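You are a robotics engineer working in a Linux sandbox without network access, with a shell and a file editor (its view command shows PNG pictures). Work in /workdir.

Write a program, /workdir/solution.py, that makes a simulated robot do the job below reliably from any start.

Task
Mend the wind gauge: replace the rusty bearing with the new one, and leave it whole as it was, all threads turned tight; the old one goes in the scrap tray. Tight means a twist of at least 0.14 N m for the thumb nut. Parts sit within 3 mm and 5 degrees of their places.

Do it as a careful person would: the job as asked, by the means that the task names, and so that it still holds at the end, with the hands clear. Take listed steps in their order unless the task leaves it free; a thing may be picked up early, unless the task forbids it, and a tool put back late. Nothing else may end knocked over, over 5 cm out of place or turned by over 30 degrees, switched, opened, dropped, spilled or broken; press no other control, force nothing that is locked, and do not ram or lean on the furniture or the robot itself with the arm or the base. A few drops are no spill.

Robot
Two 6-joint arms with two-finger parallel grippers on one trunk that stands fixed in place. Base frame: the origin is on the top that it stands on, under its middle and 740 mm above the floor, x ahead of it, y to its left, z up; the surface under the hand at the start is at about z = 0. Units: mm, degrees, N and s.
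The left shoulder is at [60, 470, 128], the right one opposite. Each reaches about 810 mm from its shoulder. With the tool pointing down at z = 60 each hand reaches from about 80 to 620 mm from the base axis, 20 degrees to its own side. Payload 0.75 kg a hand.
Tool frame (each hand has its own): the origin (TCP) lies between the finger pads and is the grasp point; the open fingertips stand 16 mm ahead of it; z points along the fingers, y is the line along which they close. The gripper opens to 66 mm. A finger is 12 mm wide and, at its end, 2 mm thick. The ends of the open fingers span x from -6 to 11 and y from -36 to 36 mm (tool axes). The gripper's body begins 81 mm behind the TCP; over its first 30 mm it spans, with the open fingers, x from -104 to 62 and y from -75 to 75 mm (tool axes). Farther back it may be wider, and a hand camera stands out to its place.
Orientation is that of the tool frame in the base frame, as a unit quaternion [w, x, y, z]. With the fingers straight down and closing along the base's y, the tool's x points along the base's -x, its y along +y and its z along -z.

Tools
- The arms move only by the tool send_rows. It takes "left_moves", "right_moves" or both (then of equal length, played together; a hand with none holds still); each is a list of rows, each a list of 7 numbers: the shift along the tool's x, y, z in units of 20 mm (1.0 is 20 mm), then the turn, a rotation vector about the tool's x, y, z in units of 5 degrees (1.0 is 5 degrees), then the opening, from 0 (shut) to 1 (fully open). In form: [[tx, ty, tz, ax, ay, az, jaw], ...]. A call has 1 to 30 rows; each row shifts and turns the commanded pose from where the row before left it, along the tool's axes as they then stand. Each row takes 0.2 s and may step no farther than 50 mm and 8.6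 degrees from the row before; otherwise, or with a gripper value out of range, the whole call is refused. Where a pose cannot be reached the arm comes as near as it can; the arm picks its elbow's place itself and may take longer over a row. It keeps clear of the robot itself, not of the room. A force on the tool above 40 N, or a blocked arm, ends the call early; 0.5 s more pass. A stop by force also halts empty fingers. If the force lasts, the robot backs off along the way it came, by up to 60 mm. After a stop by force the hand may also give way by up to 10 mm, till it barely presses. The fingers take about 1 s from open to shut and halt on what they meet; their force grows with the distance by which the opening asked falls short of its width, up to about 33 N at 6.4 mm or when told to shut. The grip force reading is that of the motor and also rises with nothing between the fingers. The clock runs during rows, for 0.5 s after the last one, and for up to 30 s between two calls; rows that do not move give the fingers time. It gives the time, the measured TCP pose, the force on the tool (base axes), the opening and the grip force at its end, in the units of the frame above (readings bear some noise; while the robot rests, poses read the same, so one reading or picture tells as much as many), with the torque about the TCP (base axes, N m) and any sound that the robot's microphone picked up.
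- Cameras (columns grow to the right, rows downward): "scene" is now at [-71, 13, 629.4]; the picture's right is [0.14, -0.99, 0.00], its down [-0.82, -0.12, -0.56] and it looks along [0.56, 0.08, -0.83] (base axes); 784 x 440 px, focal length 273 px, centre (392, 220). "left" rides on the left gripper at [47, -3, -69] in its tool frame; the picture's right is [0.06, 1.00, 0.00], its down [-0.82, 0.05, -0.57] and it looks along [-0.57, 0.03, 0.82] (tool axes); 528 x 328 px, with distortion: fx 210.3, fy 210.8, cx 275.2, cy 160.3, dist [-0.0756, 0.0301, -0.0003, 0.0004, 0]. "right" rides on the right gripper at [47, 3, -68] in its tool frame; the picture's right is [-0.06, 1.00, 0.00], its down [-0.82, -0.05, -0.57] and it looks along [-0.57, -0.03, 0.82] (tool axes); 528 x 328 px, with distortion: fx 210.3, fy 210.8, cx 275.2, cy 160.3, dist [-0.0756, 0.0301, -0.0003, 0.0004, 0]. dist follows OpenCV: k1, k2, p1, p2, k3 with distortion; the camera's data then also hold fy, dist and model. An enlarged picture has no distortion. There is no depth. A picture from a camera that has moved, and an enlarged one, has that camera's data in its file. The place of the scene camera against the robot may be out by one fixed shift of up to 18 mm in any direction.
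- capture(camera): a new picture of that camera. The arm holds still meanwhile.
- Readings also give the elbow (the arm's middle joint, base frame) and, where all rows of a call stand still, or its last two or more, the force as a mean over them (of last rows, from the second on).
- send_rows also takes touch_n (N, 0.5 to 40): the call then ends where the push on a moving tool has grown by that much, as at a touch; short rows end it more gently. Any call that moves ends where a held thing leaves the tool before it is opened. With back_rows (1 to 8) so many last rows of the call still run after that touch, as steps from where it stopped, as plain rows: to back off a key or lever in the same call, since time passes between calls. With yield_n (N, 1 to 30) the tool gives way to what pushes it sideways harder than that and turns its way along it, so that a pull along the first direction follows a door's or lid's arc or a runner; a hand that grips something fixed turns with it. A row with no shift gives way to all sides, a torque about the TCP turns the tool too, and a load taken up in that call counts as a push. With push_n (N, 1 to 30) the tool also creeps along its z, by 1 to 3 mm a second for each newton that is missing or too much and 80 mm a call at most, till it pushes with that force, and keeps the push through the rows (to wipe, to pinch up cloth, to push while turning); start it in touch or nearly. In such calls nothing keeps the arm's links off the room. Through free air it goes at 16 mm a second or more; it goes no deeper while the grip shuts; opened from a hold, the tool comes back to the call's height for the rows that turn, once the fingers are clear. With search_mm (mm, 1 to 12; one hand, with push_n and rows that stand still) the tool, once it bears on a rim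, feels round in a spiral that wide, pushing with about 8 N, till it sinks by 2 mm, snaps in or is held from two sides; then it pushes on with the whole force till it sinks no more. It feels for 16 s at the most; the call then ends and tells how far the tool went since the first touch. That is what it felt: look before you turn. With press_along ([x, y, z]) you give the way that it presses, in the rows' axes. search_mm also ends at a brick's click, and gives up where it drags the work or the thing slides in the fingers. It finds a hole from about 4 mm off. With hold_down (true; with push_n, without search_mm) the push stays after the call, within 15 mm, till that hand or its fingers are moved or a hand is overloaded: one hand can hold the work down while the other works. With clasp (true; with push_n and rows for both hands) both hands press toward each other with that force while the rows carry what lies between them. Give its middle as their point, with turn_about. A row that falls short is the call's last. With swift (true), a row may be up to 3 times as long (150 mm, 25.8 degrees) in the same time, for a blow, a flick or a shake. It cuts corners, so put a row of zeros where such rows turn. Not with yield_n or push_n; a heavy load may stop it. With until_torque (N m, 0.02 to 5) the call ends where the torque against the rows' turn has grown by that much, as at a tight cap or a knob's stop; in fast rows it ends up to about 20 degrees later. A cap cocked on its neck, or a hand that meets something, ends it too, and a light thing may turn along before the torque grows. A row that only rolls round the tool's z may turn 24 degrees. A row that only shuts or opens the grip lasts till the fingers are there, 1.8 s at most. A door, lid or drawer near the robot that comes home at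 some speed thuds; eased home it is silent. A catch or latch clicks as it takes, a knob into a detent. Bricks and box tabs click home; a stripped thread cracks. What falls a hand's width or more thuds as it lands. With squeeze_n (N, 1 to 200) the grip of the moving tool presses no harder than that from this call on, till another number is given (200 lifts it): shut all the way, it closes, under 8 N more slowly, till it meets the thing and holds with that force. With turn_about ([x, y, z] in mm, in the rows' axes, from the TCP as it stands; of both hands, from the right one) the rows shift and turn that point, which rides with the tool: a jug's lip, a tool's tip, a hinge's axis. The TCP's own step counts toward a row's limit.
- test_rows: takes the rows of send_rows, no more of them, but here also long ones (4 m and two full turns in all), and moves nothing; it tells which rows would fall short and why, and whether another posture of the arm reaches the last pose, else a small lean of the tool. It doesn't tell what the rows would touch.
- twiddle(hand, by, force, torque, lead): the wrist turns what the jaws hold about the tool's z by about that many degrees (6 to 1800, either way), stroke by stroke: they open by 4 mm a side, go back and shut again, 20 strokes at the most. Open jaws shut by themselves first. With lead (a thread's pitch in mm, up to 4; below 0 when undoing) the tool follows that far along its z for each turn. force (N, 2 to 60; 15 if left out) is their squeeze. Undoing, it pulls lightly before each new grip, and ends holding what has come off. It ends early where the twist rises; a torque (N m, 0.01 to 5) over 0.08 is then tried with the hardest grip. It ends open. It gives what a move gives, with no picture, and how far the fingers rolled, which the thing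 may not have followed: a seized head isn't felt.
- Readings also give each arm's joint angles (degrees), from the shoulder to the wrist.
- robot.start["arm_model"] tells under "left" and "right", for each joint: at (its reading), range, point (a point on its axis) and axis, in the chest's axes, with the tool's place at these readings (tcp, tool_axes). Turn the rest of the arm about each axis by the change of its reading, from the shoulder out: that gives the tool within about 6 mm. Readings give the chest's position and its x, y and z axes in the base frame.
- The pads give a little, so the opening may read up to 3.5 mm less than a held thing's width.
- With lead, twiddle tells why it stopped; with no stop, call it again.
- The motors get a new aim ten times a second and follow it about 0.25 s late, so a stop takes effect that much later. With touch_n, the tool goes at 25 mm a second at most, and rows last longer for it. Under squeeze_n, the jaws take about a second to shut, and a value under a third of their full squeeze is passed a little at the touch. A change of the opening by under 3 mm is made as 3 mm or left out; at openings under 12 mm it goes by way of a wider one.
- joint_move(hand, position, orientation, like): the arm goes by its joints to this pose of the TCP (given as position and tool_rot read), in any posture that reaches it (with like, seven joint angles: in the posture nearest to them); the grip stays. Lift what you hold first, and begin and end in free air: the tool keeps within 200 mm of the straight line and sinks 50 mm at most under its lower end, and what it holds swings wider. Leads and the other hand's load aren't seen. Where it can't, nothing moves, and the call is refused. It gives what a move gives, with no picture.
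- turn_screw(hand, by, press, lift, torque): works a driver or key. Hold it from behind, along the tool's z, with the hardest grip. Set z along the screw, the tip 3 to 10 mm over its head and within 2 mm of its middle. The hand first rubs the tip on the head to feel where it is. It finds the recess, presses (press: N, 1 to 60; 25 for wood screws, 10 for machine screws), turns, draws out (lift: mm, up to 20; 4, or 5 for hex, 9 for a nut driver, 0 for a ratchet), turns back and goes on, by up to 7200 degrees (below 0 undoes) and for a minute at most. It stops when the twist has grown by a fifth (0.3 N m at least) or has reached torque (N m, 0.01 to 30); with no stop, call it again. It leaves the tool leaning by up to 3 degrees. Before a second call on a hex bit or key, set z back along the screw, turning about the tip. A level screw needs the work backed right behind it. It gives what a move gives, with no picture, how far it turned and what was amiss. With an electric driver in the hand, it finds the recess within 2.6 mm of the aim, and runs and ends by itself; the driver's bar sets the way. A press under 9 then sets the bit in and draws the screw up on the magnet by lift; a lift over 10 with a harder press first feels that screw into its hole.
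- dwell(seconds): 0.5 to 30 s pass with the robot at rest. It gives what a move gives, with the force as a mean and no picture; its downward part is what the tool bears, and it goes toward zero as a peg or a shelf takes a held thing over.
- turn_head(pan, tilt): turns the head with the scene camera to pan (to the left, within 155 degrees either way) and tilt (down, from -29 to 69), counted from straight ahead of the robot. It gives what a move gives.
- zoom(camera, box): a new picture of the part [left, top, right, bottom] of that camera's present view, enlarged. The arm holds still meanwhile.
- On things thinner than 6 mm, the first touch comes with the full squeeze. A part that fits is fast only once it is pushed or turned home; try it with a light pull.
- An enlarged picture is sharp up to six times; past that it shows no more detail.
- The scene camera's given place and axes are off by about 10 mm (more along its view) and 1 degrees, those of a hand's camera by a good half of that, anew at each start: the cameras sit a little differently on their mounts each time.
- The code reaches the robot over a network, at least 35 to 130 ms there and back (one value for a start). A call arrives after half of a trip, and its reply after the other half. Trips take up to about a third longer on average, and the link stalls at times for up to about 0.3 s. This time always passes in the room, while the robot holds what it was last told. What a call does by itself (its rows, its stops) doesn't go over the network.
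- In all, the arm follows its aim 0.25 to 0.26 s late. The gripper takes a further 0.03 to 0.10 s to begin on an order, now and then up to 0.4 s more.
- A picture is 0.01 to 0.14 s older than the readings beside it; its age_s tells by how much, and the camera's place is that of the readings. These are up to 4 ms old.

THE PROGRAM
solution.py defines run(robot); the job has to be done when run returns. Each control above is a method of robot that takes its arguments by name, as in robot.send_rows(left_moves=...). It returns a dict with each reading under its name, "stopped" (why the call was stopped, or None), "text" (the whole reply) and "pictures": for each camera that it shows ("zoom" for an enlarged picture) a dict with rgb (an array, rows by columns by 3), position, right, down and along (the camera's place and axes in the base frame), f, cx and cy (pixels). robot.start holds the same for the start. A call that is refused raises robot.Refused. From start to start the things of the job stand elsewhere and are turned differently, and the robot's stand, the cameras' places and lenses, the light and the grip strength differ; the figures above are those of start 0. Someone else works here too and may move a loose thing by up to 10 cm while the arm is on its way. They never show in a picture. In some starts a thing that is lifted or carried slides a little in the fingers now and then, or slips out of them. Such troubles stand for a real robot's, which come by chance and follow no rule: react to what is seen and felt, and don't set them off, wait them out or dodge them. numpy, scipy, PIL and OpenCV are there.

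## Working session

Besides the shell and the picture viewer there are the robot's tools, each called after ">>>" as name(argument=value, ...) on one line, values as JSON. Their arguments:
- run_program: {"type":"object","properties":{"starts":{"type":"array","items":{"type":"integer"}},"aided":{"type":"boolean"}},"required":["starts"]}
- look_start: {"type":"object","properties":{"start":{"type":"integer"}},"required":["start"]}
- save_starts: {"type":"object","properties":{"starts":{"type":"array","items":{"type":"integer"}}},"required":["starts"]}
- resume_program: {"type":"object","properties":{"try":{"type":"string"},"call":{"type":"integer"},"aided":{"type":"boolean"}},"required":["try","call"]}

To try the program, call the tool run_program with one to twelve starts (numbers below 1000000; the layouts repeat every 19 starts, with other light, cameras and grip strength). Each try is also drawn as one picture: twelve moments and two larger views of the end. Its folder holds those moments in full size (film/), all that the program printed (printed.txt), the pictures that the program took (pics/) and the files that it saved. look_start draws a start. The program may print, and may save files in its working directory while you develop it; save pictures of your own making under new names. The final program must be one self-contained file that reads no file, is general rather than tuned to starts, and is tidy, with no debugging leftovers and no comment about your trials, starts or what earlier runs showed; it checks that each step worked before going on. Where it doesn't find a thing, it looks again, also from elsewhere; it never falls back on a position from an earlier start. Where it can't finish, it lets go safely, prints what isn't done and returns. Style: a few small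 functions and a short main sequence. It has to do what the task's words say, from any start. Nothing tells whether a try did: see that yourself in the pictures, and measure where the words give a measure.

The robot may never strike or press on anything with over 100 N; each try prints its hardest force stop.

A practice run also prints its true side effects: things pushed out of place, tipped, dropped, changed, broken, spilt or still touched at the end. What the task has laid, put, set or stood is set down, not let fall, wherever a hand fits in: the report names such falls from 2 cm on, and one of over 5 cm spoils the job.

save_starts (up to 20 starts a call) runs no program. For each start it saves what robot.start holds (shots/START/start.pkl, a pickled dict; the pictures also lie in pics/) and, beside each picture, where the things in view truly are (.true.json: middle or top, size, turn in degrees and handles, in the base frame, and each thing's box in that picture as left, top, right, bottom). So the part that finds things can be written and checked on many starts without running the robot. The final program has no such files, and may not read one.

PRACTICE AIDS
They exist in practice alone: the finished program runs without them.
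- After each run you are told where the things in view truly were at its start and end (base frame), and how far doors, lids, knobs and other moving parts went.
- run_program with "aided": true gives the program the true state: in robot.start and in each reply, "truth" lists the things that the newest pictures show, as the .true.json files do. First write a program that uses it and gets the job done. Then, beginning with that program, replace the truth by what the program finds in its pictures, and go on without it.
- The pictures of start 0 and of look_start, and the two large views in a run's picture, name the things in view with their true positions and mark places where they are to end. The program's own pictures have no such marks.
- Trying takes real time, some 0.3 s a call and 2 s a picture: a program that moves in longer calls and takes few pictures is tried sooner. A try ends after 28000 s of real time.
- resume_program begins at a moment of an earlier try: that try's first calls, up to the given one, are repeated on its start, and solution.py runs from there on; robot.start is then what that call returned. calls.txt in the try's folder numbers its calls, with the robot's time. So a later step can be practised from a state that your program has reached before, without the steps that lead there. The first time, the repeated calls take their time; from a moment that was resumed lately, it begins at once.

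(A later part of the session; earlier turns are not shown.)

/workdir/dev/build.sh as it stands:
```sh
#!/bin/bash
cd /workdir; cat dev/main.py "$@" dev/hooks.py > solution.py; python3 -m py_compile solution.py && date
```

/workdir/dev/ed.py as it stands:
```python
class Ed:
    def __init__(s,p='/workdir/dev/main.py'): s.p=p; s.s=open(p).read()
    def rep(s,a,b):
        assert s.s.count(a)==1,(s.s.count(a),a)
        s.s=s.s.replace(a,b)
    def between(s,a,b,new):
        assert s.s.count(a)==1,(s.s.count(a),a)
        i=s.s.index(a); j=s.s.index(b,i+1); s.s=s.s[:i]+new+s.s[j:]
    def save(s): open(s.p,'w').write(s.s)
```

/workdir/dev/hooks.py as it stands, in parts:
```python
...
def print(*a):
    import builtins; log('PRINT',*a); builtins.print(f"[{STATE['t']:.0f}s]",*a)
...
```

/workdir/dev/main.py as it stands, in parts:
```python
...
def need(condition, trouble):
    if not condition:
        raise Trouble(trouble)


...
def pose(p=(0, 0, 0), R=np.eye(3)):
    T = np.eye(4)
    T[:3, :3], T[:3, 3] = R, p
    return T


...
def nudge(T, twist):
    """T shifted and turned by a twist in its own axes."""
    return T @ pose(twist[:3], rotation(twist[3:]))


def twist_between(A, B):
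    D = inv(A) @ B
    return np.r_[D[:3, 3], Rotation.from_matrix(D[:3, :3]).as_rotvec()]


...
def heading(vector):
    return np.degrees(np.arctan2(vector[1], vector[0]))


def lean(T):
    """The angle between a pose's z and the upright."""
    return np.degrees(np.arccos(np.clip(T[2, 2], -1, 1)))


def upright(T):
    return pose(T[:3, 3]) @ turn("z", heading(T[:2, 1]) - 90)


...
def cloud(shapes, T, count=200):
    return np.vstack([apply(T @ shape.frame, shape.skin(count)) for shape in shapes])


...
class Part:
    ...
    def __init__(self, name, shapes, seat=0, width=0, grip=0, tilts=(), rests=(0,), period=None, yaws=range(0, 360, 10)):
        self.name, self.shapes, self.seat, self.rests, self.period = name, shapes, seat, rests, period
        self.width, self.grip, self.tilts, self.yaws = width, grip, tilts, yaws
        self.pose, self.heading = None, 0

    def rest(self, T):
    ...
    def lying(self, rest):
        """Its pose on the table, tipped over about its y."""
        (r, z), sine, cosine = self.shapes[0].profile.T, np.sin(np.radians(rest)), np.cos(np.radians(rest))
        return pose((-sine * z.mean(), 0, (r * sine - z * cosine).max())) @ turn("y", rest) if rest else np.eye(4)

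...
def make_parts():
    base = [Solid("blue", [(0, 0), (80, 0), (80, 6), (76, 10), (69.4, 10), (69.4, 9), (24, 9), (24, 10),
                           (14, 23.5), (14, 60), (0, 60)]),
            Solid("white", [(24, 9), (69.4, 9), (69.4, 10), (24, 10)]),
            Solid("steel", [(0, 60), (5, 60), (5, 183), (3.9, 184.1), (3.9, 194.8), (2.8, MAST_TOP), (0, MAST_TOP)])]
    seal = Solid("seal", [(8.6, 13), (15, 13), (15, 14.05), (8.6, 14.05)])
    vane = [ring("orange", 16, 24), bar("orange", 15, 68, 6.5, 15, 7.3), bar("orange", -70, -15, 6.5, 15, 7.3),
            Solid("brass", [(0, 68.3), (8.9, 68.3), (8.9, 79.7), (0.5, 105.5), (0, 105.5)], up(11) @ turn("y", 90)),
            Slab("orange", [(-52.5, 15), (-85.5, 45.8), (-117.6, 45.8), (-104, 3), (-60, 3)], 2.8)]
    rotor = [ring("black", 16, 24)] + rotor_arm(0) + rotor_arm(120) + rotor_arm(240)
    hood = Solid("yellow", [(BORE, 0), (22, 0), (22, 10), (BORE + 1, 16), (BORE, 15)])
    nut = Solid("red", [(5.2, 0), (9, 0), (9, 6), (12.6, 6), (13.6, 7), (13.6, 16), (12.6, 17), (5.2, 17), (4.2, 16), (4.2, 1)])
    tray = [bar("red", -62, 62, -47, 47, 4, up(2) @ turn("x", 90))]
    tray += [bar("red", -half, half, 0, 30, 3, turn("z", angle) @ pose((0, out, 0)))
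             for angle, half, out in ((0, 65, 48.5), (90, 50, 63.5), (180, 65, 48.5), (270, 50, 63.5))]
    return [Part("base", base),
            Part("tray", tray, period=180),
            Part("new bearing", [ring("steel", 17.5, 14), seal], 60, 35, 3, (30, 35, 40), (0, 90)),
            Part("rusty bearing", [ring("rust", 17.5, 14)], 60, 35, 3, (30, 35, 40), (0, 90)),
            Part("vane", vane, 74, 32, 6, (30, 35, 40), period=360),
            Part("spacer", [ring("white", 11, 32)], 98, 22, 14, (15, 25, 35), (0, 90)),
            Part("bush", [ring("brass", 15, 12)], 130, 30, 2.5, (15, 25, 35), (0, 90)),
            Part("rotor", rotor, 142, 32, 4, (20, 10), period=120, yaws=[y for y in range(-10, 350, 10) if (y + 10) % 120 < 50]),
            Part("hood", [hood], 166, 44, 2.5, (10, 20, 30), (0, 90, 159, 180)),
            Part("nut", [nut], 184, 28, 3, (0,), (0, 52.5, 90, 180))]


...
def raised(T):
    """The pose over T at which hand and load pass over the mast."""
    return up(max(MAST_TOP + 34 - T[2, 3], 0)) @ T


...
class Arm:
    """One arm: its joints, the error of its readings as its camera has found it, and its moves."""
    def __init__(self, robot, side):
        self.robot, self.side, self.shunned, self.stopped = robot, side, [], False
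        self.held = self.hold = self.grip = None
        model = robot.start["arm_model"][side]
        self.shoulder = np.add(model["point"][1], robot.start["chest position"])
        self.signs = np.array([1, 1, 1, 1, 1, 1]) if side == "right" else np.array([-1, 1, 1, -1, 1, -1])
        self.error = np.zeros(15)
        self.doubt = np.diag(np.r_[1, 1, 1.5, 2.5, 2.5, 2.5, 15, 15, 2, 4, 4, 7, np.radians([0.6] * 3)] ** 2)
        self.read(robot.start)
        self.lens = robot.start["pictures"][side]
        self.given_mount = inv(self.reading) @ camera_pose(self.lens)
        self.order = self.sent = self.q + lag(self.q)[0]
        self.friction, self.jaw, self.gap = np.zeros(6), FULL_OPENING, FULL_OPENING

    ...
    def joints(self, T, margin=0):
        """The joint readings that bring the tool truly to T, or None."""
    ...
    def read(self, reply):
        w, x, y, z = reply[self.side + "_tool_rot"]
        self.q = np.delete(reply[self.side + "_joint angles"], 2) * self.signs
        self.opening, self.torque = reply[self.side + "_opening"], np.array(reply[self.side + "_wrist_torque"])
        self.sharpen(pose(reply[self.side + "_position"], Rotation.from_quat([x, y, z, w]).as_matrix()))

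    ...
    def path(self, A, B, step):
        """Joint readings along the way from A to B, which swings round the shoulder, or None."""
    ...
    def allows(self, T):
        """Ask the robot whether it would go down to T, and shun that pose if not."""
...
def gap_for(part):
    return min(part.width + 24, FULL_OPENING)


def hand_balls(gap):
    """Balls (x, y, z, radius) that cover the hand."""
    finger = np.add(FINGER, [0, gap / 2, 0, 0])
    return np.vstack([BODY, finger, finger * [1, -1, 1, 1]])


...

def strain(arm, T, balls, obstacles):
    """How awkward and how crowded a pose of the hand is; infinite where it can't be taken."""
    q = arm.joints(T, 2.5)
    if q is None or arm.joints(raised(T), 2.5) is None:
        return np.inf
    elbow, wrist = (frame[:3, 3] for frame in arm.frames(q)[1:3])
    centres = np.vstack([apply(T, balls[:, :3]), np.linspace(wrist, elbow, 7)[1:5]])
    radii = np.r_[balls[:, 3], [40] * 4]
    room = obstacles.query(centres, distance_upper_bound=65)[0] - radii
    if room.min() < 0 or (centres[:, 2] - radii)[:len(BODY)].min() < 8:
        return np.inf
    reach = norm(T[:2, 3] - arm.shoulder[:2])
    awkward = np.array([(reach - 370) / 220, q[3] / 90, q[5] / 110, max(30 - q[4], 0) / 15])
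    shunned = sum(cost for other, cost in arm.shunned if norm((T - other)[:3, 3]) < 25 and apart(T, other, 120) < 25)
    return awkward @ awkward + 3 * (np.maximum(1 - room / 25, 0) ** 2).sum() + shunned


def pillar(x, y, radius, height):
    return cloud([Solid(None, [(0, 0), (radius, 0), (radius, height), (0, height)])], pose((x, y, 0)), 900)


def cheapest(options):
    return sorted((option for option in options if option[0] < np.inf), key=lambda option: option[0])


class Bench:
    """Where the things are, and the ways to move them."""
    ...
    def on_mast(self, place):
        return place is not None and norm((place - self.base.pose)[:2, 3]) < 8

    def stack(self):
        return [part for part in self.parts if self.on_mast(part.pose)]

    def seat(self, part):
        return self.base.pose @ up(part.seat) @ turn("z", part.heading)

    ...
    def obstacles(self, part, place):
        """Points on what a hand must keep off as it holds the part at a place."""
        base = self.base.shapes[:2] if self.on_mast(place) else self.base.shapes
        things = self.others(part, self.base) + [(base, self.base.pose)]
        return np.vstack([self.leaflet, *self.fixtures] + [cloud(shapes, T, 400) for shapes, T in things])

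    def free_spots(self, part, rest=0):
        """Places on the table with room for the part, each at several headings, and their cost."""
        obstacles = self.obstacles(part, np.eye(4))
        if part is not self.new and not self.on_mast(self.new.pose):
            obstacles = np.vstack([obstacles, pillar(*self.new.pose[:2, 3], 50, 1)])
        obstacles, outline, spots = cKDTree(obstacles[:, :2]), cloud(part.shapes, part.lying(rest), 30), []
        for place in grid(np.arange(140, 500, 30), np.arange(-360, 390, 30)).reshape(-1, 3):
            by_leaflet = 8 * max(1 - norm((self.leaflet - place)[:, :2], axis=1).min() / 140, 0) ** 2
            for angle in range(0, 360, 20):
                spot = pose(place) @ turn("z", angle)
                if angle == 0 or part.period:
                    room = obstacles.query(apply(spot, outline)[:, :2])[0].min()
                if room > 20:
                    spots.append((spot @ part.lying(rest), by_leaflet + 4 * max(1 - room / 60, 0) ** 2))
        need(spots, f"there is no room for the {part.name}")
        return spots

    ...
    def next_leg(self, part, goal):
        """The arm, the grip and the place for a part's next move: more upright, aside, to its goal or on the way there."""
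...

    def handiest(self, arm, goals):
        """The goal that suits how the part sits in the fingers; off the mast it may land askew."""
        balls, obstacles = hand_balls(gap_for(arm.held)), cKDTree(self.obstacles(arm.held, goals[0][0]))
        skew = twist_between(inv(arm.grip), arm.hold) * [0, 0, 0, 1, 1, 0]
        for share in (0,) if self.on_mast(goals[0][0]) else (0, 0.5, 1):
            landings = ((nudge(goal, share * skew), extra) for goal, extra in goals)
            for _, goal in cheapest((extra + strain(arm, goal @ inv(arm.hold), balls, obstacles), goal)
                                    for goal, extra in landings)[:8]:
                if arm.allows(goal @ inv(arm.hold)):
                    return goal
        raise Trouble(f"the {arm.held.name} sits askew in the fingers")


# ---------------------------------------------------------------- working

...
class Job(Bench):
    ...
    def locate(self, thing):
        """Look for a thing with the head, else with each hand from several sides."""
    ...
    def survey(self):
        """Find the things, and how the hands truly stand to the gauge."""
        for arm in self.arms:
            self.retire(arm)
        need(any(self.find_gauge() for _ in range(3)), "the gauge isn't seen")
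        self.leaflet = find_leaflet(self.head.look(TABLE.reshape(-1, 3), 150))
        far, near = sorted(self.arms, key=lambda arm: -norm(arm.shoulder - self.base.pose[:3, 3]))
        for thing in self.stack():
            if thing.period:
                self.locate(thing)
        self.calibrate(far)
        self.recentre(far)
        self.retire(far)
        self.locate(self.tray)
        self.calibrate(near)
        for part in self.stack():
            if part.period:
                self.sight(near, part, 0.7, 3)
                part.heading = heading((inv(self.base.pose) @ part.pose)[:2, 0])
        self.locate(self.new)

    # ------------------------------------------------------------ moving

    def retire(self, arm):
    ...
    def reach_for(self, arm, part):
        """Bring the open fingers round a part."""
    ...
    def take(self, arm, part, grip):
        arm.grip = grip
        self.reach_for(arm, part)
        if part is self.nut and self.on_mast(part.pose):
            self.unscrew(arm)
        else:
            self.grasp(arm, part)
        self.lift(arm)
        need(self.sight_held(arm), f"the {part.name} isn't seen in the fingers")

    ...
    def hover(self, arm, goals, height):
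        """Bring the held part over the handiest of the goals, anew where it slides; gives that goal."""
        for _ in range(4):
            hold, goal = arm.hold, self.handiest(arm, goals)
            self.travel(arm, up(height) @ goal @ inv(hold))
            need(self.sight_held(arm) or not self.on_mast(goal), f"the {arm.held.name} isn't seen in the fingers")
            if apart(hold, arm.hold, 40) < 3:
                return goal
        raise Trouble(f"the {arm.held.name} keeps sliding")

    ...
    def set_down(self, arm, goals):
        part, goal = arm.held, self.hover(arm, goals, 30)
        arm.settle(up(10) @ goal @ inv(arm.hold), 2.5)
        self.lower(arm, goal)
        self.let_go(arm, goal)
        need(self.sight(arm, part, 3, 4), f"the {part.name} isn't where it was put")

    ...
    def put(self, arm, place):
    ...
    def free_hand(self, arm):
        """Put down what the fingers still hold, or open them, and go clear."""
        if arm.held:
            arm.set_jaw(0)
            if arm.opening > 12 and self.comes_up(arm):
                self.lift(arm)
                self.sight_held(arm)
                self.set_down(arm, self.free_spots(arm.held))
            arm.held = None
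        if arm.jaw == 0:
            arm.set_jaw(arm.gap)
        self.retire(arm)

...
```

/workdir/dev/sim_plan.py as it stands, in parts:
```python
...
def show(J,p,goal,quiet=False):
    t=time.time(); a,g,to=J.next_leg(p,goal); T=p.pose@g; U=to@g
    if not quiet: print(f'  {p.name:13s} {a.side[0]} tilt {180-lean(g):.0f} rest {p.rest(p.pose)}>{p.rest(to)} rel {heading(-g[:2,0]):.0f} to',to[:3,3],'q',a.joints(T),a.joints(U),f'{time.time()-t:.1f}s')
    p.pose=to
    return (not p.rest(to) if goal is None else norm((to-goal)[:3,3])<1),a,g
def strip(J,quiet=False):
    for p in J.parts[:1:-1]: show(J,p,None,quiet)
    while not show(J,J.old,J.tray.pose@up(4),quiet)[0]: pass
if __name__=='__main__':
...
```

```bash
cd /workdir/dev && cat > st.py <<'E'
import sys,pickle,os; os.environ['OMP_NUM_THREADS']='1'; sys.path.insert(0,'/workdir/dev')
from main import *
np.set_printoptions(precision=1,suppress=True,linewidth=200)
def load(path):
    d=pickle.load(open(path,'rb')); arms=[]
    for ad in d['arms']:
        a=Arm.__new__(Arm); a.__dict__.update(ad); arms.append(a)
    J=Bench(arms); J.leaflet=d['leaflet']
    for t in J.things: t.pose,t.heading=d['things'][t.name]
    return J,{t.name:t for t in J.things}
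E
cat > t9.py <<'E'
from st import *
J,P=load('/workdir/runs/022_start41/state144.pkl'); r=P['rotor']
print({k:v.pose[:3,3] for k,v in P.items()})
sp=J.free_spots(r); pl={}
for T,c in sp: pl.setdefault(tuple(T[:2,3]),[]).append(c)
print(len(sp),len(pl)); print(sorted((tuple(int(x) for x in k),len(v)) for k,v in pl.items()))
legs=J.legs(r,r.pose,sp); print(len(legs))
for c,a,g,to in legs[:10]: print(round(c,1),a.side,180-lean(g),heading(-g[:2,0]),to[:3,3],heading(to[:2,0]),a.joints(to@g),a.joints(raised(to@g)))
c,a,g,to=legs[0]; a.held=r; a.grip=g; a.hold=nudge(inv(g),np.r_[1.04,3.72,-1.19,np.radians([-1.64,1.73,-7.73])]); r.pose=None
balls,ob=hand_balls(gap_for(r)),cKDTree(J.obstacles(r,to))
T=to@inv(a.hold); print(a.joints(T),a.joints(raised(T)),strain(a,T,balls,ob), a.shunned)
sp=J.free_spots(r); print(sorted((round(strain(a,G@inv(a.hold),balls,ob),1),tuple(G[:2,3])) for G,c in sp)[:5])
E
python3 t9.py
```

```text
{'base': array([226.9, 110. ,   0. ]), 'tray': array([ 172.5, -222.3,   -1.8]), 'new bearing': array([198.1, 348.8,   0.5]), 'rusty bearing': array([226.9, 110. ,  60. ]), 'vane': array([226.8, 110.2,  74.6]), 'spacer': array([226.9, 110. ,  98. ]), 'bush': array([226.9, 110. , 130. ]), 'rotor': array([227.2, 108.9, 142.9]), 'hood': array([381. ,  55.2,  -1. ]), 'nut': array([141.3, 237.8,   1.1])}
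1413 113
[((140, -90), 3), ((140, -60), 12), ((140, -30), 3), ((170, -90), 3), ((170, -60), 3), ((200, -360), 3), ((200, -90), 3), ((200, -60), 3), ((200, -30), 3), ((230, -360), 6), ((230, -90), 6), ((230, -60), 3), ((230, -30), 3), ((260, -360), 12), ((260, -330), 6), ((260, -300), 3), ((260, -150), 3), ((260, -120), 6), ((260, -90), 12), ((260, -60), 9), ((260, -30), 3), ((290, -360), 15), ((290, -330), 9), ((290, -300), 6), ((290, -270), 3), ((290, -180), 3), ((290, -150), 6), ((290, -120), 9), ((290, -90), 15), ((290, -60), 9), ((290, -30), 3), ((320, -360), 18), ((320, -330), 18), ((320, -300), 15), ((320, -270), 12), ((320, -240), 9), ((320, -210), 9), ((320, -180), 9), ((320, -150), 12), ((320, -120), 15), ((320, -90), 18), ((320, -60), 18), ((320, -30), 3), ((350, -360), 18), ((350, -330), 18), ((350, -300), 18), ((350, -270), 18), ((350, -240), 18), ((350, -210), 18), ((350, -180), 18), ((350, -150), 18), ((350, -120), 18), ((350, -90), 18), ((350, -60), 12), ((350, -30), 9), ((380, -360), 18), ((380, -330), 18), ((380, -300), 18), ((380, -270), 18), ((380, -240), 18), ((380, -210), 18), ((380, -180), 18), ((380, -150), 18), ((380, -120), 18), ((380, -90), 18), ((380, -60), 12), ((380, -30), 9), ((410, -360), 18), ((410, -330), 18), ((410, -300), 18), ((410, -270), 18), ((410, -240), 18), ((410, -210), 18), ((410, -180), 18), ((410, -150), 18), ((410, -120), 18), ((410, -90), 18), ((410, -60), 15), ((410, -30), 9), ((410, 0), 3), ((440, -360), 18), ((440, -330), 18), ((440, -300), 18), ((440, -270), 18), ((440, -240), 18), ((440, -210), 18), ((440, -180), 18), ((440, -150), 18), ((440, -120), 18), ((440, -90), 18), ((440, -60), 18), ((440, -30), 9), ((440, 0), 6), ((440, 30), 3), ((440, 60), 3), ((440, 90), 3), ((440, 120), 3), ((470, -360), 18), ((470, -330),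 18), ((470, -300), 18), ((470, -270), 18), ((470, -240), 18), ((470, -210), 18), ((470, -180), 18), ((470, -150), 18), ((470, -120), 18), ((470, -90), 18), ((470, -60), 18), ((470, -30), 12), ((470, 0), 9), ((470, 30), 6), ((470, 60), 6), ((470, 90), 6)]
3
16.0 left 10.000000000000028 -109.99999999999999 [440. 120.   0.] 140.0 [-47.4  37.6  74.1  13.5  66.9 -82.7] [-47.4  35.7  36.8  12.9 105.6 -75.8]
17.0 left 10.000000000000028 10.0 [440. 120.   0.] 20.0 [-47.4  37.6  74.1  13.5  66.9 -82.7] [-47.4  35.7  36.8  12.9 105.6 -75.8]
17.5 left 10.000000000000199 130.0 [440. 120.   0.] -100.0 [-47.4  37.6  74.1  13.5  66.9 -82.7] [-47.4  35.7  36.8  12.9 105.6 -75.8]
[-46.2  39.5  70.2  11.3  71.3 -87.9] [-46.2  41.   26.8  11.5 112.8 -81.8] inf []
[(inf, (np.float64(140.0), np.float64(-90.0))), (inf, (np.float64(140.0), np.float64(-90.0))), (inf, (np.float64(140.0), np.float64(-90.0))), (inf, (np.float64(140.0), np.float64(-60.0))), (inf, (np.float64(140.0), np.float64(-60.0)))]
```

```bash
cd /workdir && cp dev/main.py dev/main_v4.py && python3 - <<'E'
import sys; sys.path.insert(0,'dev')
from ed import Ed
e=Ed()
e.rep("period=120, yaws=[y for y in range(-10, 350, 10) if (y + 10) % 120 < 50]),","period=120, yaws=(16, 136, 256)),")
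e.rep("        self.pose, self.heading = None, 0\n","        self.pose, self.berth, self.heading = None, None, 0\n")
e.rep("self.held = self.hold = self.grip = None","self.held = self.hold = self.grip = self.source = None")
e.rep('''def strain(arm, T, balls, obstacles):
    """How awkward and how crowded a pose of the hand is; infinite where it can't be taken."""
    q = arm.joints(T, 2.5)
    if q is None or arm.joints(raised(T), 2.5) is None:
''','''def strain(arm, T, balls, obstacles, margin=2.5):
    """How awkward and how crowded a pose of the hand is; infinite where it can't be taken with that margin."""
    q = arm.joints(T, margin)
    if q is None or arm.joints(raised(T), margin) is None:
''')
e.rep("if room.min() < 0 or (centres","if room.min() < 3 * (margin - 2.5) or (centres")
e.rep('''        obstacles = self.obstacles(part, np.eye(4))
        if part is not self.new and not self.on_mast(self.new.pose):
            obstacles = np.vstack([obstacles, pillar(*self.new.pose[:2, 3], 50, 1)])
        obstacles, outline, spots = cKDTree(obstacles[:, :2]), cloud(part.shapes, part.lying(rest), 30), []
''','''        kept = [cloud(other.shapes, other.berth) for other in self.parts if other is not part and other.berth is not None]
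        if part is not self.new and self.new.pose is not None and not self.on_mast(self.new.pose):
            kept.append(pillar(*self.new.pose[:2, 3], 50, 1))
        obstacles = cKDTree(np.vstack([self.obstacles(part, np.eye(4)), *kept])[:, :2])
        outline, spots = cloud(part.shapes, part.lying(rest), 30), []
''')
e.between("    def handiest(self, arm, goals):","# ---------------------------------------------------------------- working",'''    def reserve_berths(self):
        """Keep places on the table free for the bulky parts, which come off after small ones."""
        poses = [(part, part.pose) for part in self.stack()]
        for part, _ in poses[::-1]:
            if part.period:
                part.berth = self.next_leg(part, None)[2]
            part.pose = None
        for part, part.pose in poses:
            pass

    def handiest(self, arm, goals):
        """The goal that suits how the part sits in the fingers, or None; off the mast it may land askew."""
        balls, obstacles = hand_balls(gap_for(arm.held)), cKDTree(self.obstacles(arm.held, goals[0][0]))
        skew = twist_between(inv(arm.grip), arm.hold) * [0, 0, 0, 1, 1, 0]
        for share in (0,) if self.on_mast(goals[0][0]) else (0, 0.5, 1):
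            landings = ((nudge(goal, share * skew), extra) for goal, extra in goals)
            for _, goal in cheapest((extra + strain(arm, goal @ inv(arm.hold), balls, obstacles, 1), goal)
                                    for goal, extra in landings)[:8]:
                if arm.allows(goal @ inv(arm.hold)):
                    return goal


''')
e.rep('''        for part, part.pose in poses:
            pass
''','''        for part, T in poses:
            part.pose = T
''')
e.rep('''            hold, goal = arm.hold, self.handiest(arm, goals)
''','''            hold, goal = arm.hold, self.handiest(arm, goals)
            need(goal is not None, f"the {arm.held.name} sits askew in the fingers")
''')
e.rep('''        arm.grip = grip
        self.reach_for(arm, part)
''','''        arm.grip = grip
        self.reach_for(arm, part)
        arm.source, part.berth = part.pose, None
''')
e.rep('''        """Put down what the fingers still hold, or open them, and go clear."""''','''        """Put down what the fingers still hold, if need be where it came from, or open them, and go clear."""''')
e.rep('''                self.set_down(arm, self.free_spots(arm.held))
            arm.held = None''','''                spot = self.handiest(arm, self.free_spots(arm.held))
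                self.put(arm, arm.source if spot is None else upright(spot))
            arm.held = None''')
e.rep('''        self.locate(self.new)

''','''        self.locate(self.new)
        self.reserve_berths()

''')
e.save()
E
cd dev && python3 - <<'E'
import re
s=open('sim_plan.py').read()
s=s.replace("def strip(J,quiet=False):\n","def strip(J,quiet=False):\n    J.reserve_berths()\n").replace("    p.pose=to\n","    p.pose=to; p.berth=None\n")
s=s.replace("t=time.time(); a,g,to=J.next_leg(p,goal);","t=time.time(); a,g,to=J.next_leg(p,goal); b=hand_balls(gap_for(p)); c1=strain(a,p.pose@g,b,cKDTree(J.obstacles(p,p.pose))); c2=strain(a,to@g,b,cKDTree(J.obstacles(p,to)));").replace("f'{time.time()-t:.1f}s')","f'cost {c1:.1f} {c2:.1f} {time.time()-t:.1f}s')")
open('sim_plan.py','w').write(s)
E
nproc; seq 0 18 | xargs -P 8 -I{} sh -c 'python3 sim_plan.py {} > /tmp/sp{}.txt 2>&1'; for i in $(seq 0 18); do head -1 /tmp/sp$i.txt; grep -E "rotor|vane|TROUBLE|Error" /tmp/sp$i.txt | sed -E 's/q \[.*cost/cost/' | cut -c1-110; done
```

```text
2
0 [276. 160.] [34.0, 307.0, 7.0]
  rotor         l tilt 10 rest 0>0 rel 16 to [290. 360.   0.] cost 0.8 0.3 6.2s
  vane          l tilt 30 rest 0>0 rel 40 to [410.  60.   0.] cost 0.8 0.7 5.7s
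  vane          l tilt 30 rest 0>0 rel 40 to [276. 160.  74.] cost 0.7 0.7 0.2s
  rotor         l tilt 10 rest 0>0 rel 16 to [276. 160. 142.] cost 0.3 0.8 0.1s
1 [226.  60.] [261.0, 274.0, 7.0]
  rotor         l tilt 10 rest 0>0 rel 16 to [440. 120.   0.] cost 0.9 0.4 7.5s
  vane          l tilt 30 rest 0>0 rel 30 to [320. -60.   0.] cost 0.8 1.2 5.6s
  vane          l tilt 30 rest 0>0 rel 30 to [226.  60.  74.] cost 1.2 0.6 0.3s
  rotor         l tilt 10 rest 0>0 rel 16 to [226.  60. 142.] cost 0.4 0.8 0.1s
2 [226. 160.] [75.0, 272.0, 7.0]
  rotor         l tilt 10 rest 0>0 rel 16 to [260. 360.   0.] cost 0.8 0.5 4.7s
  vane          l tilt 30 rest 0>0 rel 40 to [380.  30.   0.] cost 0.8 0.8 6.3s
  vane          l tilt 30 rest 0>0 rel 40 to [226. 160.  74.] cost 0.8 0.8 0.3s
  rotor         l tilt 10 rest 0>0 rel 16 to [226. 160. 142.] cost 0.5 0.8 0.1s
3 [226. 110.] [196.0, 348.0, 7.0]
  rotor         l tilt 10 rest 0>0 rel 16 to [380.  30.   0.] cost 0.8 0.7 6.6s
  vane          l tilt 30 rest 0>0 rel 30 to [140. -60.   0.] cost 0.7 1.2 6.1s
  vane          l tilt 30 rest 0>0 rel 30 to [226. 110.  74.] cost 1.2 0.6 0.3s
  rotor         l tilt 10 rest 0>0 rel 16 to [226. 110. 142.] cost 0.7 0.7 0.1s
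4 [276. 110.] [185.0, 314.0, 7.0]
  rotor         l tilt 10 rest 0>0 rel 16 to [470. 150.   0.] cost 0.9 0.7 6.7s
  vane          l tilt 30 rest 0>0 rel 40 to [170. -60.   0.] cost 0.8 1.1 4.9s
  vane          l tilt 30 rest 0>0 rel 40 to [276. 110.  74.] cost 1.1 0.8 0.3s
  rotor         l tilt 10 rest 0>0 rel 16 to [276. 110. 142.] cost 0.7 0.9 0.1s
5 [226.  60.] [57.0, 278.0, 7.0]
  rotor         l tilt 10 rest 0>0 rel 16 to [410. 150.   0.] cost 0.9 0.3 6.5s
  vane          l tilt 30 rest 0>0 rel 30 to [350. -30.   0.] cost 0.8 0.9 6.0s
  vane          l tilt 30 rest 0>0 rel 30 to [226.  60.  74.] cost 0.9 0.9 0.3s
  rotor         l tilt 10 rest 0>0 rel 16 to [226.  60. 142.] cost 0.3 0.9 0.1s
6 [226. 160.] [394.0, 121.0, 7.0]
  rotor         l tilt 10 rest 0>0 rel 16 to [290. 360.   0.] cost 0.8 0.3 7.2s
  vane          l tilt 30 rest 0>0 rel 40 to [170. -30.   0.] cost 0.8 1.0 6.1s
  vane          l tilt 30 rest 0>0 rel 40 to [226. 160.  74.] cost 1.0 0.6 0.3s
  rotor         l tilt 10 rest 0>0 rel 16 to [226. 160. 142.] cost 0.3 0.8 0.1s
7 [226.  60.] [169.0, 380.0, 7.0]
  rotor         l tilt 10 rest 0>0 rel 16 to [440. 120.   0.] cost 0.9 0.4 5.6s
  vane          l tilt 30 rest 0>0 rel 30 to [320. -60.   0.] cost 0.8 1.2 4.3s
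  vane          l tilt 30 rest 0>0 rel 30 to [226.  60.  74.] cost 1.2 0.8 0.3s
  rotor         l tilt 10 rest 0>0 rel 16 to [226.  60. 142.] cost 0.4 0.8 0.1s
8 [276. 110.] [198.0, 399.0, 7.0]
  rotor         l tilt 10 rest 0>0 rel 16 to [140. 210.   0.] cost 0.9 0.2 5.7s
  vane          l tilt 30 rest 0>0 rel 40 to [440.  90.   0.] cost 0.8 0.7 5.1s
  vane          l tilt 30 rest 0>0 rel 40 to [276. 110.  74.] cost 0.7 0.8 0.2s
  rotor         l tilt 10 rest 0>0 rel 16 to [276. 110. 142.] cost 0.2 0.9 0.1s
9 [326. -40.] [142.0, 289.0, 7.0]
  rotor         r tilt 10 rest 0>0 rel 136 to [ 440. -360.    0.] cost 1.1 0.0 4.8s
  vane          r tilt 30 rest 0>0 rel 140 to [ 470. -150.    0.] cost 1.1 0.7 4.4s
  vane          r tilt 30 rest 0>0 rel 140 to [326. -40.  74.] cost 0.7 1.1 0.3s
  rotor         r tilt 10 rest 0>0 rel 136 to [326. -40. 142.] cost 0.0 1.1 0.1s
10 [226.  60.] [294.0, 202.0, 7.0]
  rotor         l tilt 10 rest 0>0 rel 16 to [440. 120.   0.] cost 0.9 0.4 7.5s
  vane          l tilt 30 rest 0>0 rel 30 to [320. -60.   0.] cost 0.8 1.2 5.5s
  vane          l tilt 30 rest 0>0 rel 30 to [226.  60.  74.] cost 1.2 0.6 0.3s
  rotor         l tilt 10 rest 0>0 rel 16 to [226.  60. 142.] cost 0.4 0.8 0.1s
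11 [226. 110.] [233.0, 248.0, 7.0]
  rotor         l tilt 10 rest 0>0 rel 16 to [440. 120.   0.] cost 0.8 0.5 7.2s
  vane          l tilt 30 rest 0>0 rel 40 to [290. -30.   0.] cost 0.9 1.4 7.7s
  vane          l tilt 30 rest 0>0 rel 40 to [226. 110.  74.] cost 1.4 0.8 0.2s
  rotor         l tilt 10 rest 0>0 rel 16 to [226. 110. 142.] cost 0.5 0.8 0.1s
12 [276. 110.] [273.0, 246.0, 7.0]
  rotor         l tilt 10 rest 0>0 rel 16 to [470. 180.   0.] cost 0.9 0.5 5.4s
  vane          l tilt 30 rest 0>0 rel 40 to [410.   0.   0.] cost 0.8 1.1 5.4s
  vane          l tilt 30 rest 0>0 rel 40 to [276. 110.  74.] cost 1.1 0.6 0.3s
  rotor         l tilt 10 rest 0>0 rel 16 to [276. 110. 142.] cost 0.5 0.9 0.1s
13 [276. 160.] [165.0, 363.0, 7.0]
  rotor         l tilt 10 rest 0>0 rel 16 to [440.  90.   0.] cost 0.8 0.6 6.4s
  vane          l tilt 30 rest 0>0 rel 40 to [170. -30.   0.] cost 0.8 0.7 6.1s
  vane          l tilt 30 rest 0>0 rel 40 to [276. 160.  74.] cost 0.7 0.6 0.2s
  rotor         l tilt 10 rest 0>0 rel 16 to [276. 160. 142.] cost 0.6 0.8 0.1s
14 [326.  60.] [103.0, 301.0, 7.0]
  rotor         l tilt 10 rest 0>0 rel 16 to [170. 150.   0.] cost 1.1 0.0 5.8s
  vane          l tilt 30 rest 0>0 rel 40 to [470.  90.   0.] cost 1.0 0.7 4.7s
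  vane          l tilt 30 rest 0>0 rel 40 to [326.  60.  74.] cost 0.7 0.9 0.2s
  rotor         l tilt 10 rest 0>0 rel 16 to [326.  60. 142.] cost 0.0 1.1 0.1s
15 [276. 110.] [139.0, 344.0, 7.0]
  rotor         l tilt 10 rest 0>0 rel 16 to [320. 300.   0.] cost 0.9 0.1 6.2s
  vane          l tilt 30 rest 0>0 rel 40 to [440.  60.   0.] cost 0.8 0.8 5.2s
  vane          l tilt 30 rest 0>0 rel 40 to [276. 110.  74.] cost 0.8 0.7 0.3s
  rotor         l tilt 10 rest 0>0 rel 16 to [276. 110. 142.] cost 0.1 0.9 0.1s
16 [226.  10.] [129.0, 256.0, 7.0]
  rotor         r tilt 10 rest 0>0 rel 136 to [ 410. -360.    0.] cost 1.2 0.0 1.8s
  vane          r tilt 30 rest 0>0 rel 160 to [410. -90.   0.] cost 1.0 0.7 1.4s
  vane          r tilt 30 rest 0>0 rel 160 to [226.  10.  74.] cost 0.7 1.0 0.1s
  rotor         r tilt 10 rest 0>0 rel 136 to [226.  10. 142.] cost 0.0 1.2 0.0s
17 [276. 110.] [181.0, 255.0, 7.0]
  rotor         l tilt 10 rest 0>0 rel 16 to [290. 360.   0.] cost 0.9 0.8 2.0s
  vane          l tilt 30 rest 0>0 rel 40 to [380.   0.   0.] cost 0.8 1.0 1.7s
  vane          l tilt 30 rest 0>0 rel 40 to [276. 110.  74.] cost 1.0 0.8 0.1s
  rotor         l tilt 10 rest 0>0 rel 16 to [276. 110. 142.] cost 0.8 0.9 0.1s
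18 [276. 110.] [147.0, 166.0, 7.0]
  rotor         l tilt 10 rest 0>0 rel 16 to [290. 300.   0.] cost 0.9 0.2 1.9s
  vane          l tilt 30 rest 0>0 rel 40 to [410.  30.   0.] cost 0.8 0.8 1.9s
  vane          l tilt 30 rest 0>0 rel 40 to [276. 110.  74.] cost 0.8 0.8 0.1s
  rotor         l tilt 10 rest 0>0 rel 16 to [276. 110. 142.] cost 0.2 0.9 0.0s
```

```bash
cd /workdir && python3 - <<'E'
import sys; sys.path.insert(0,'dev')
from ed import Ed
e=Ed()
e.rep("arm.source, part.berth = part.pose, None","arm.source, part.berth = self.seat(part) if self.on_mast(part.pose) else part.pose, None")
e.save()
E
dev/build.sh
```

```text
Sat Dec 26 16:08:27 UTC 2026
```

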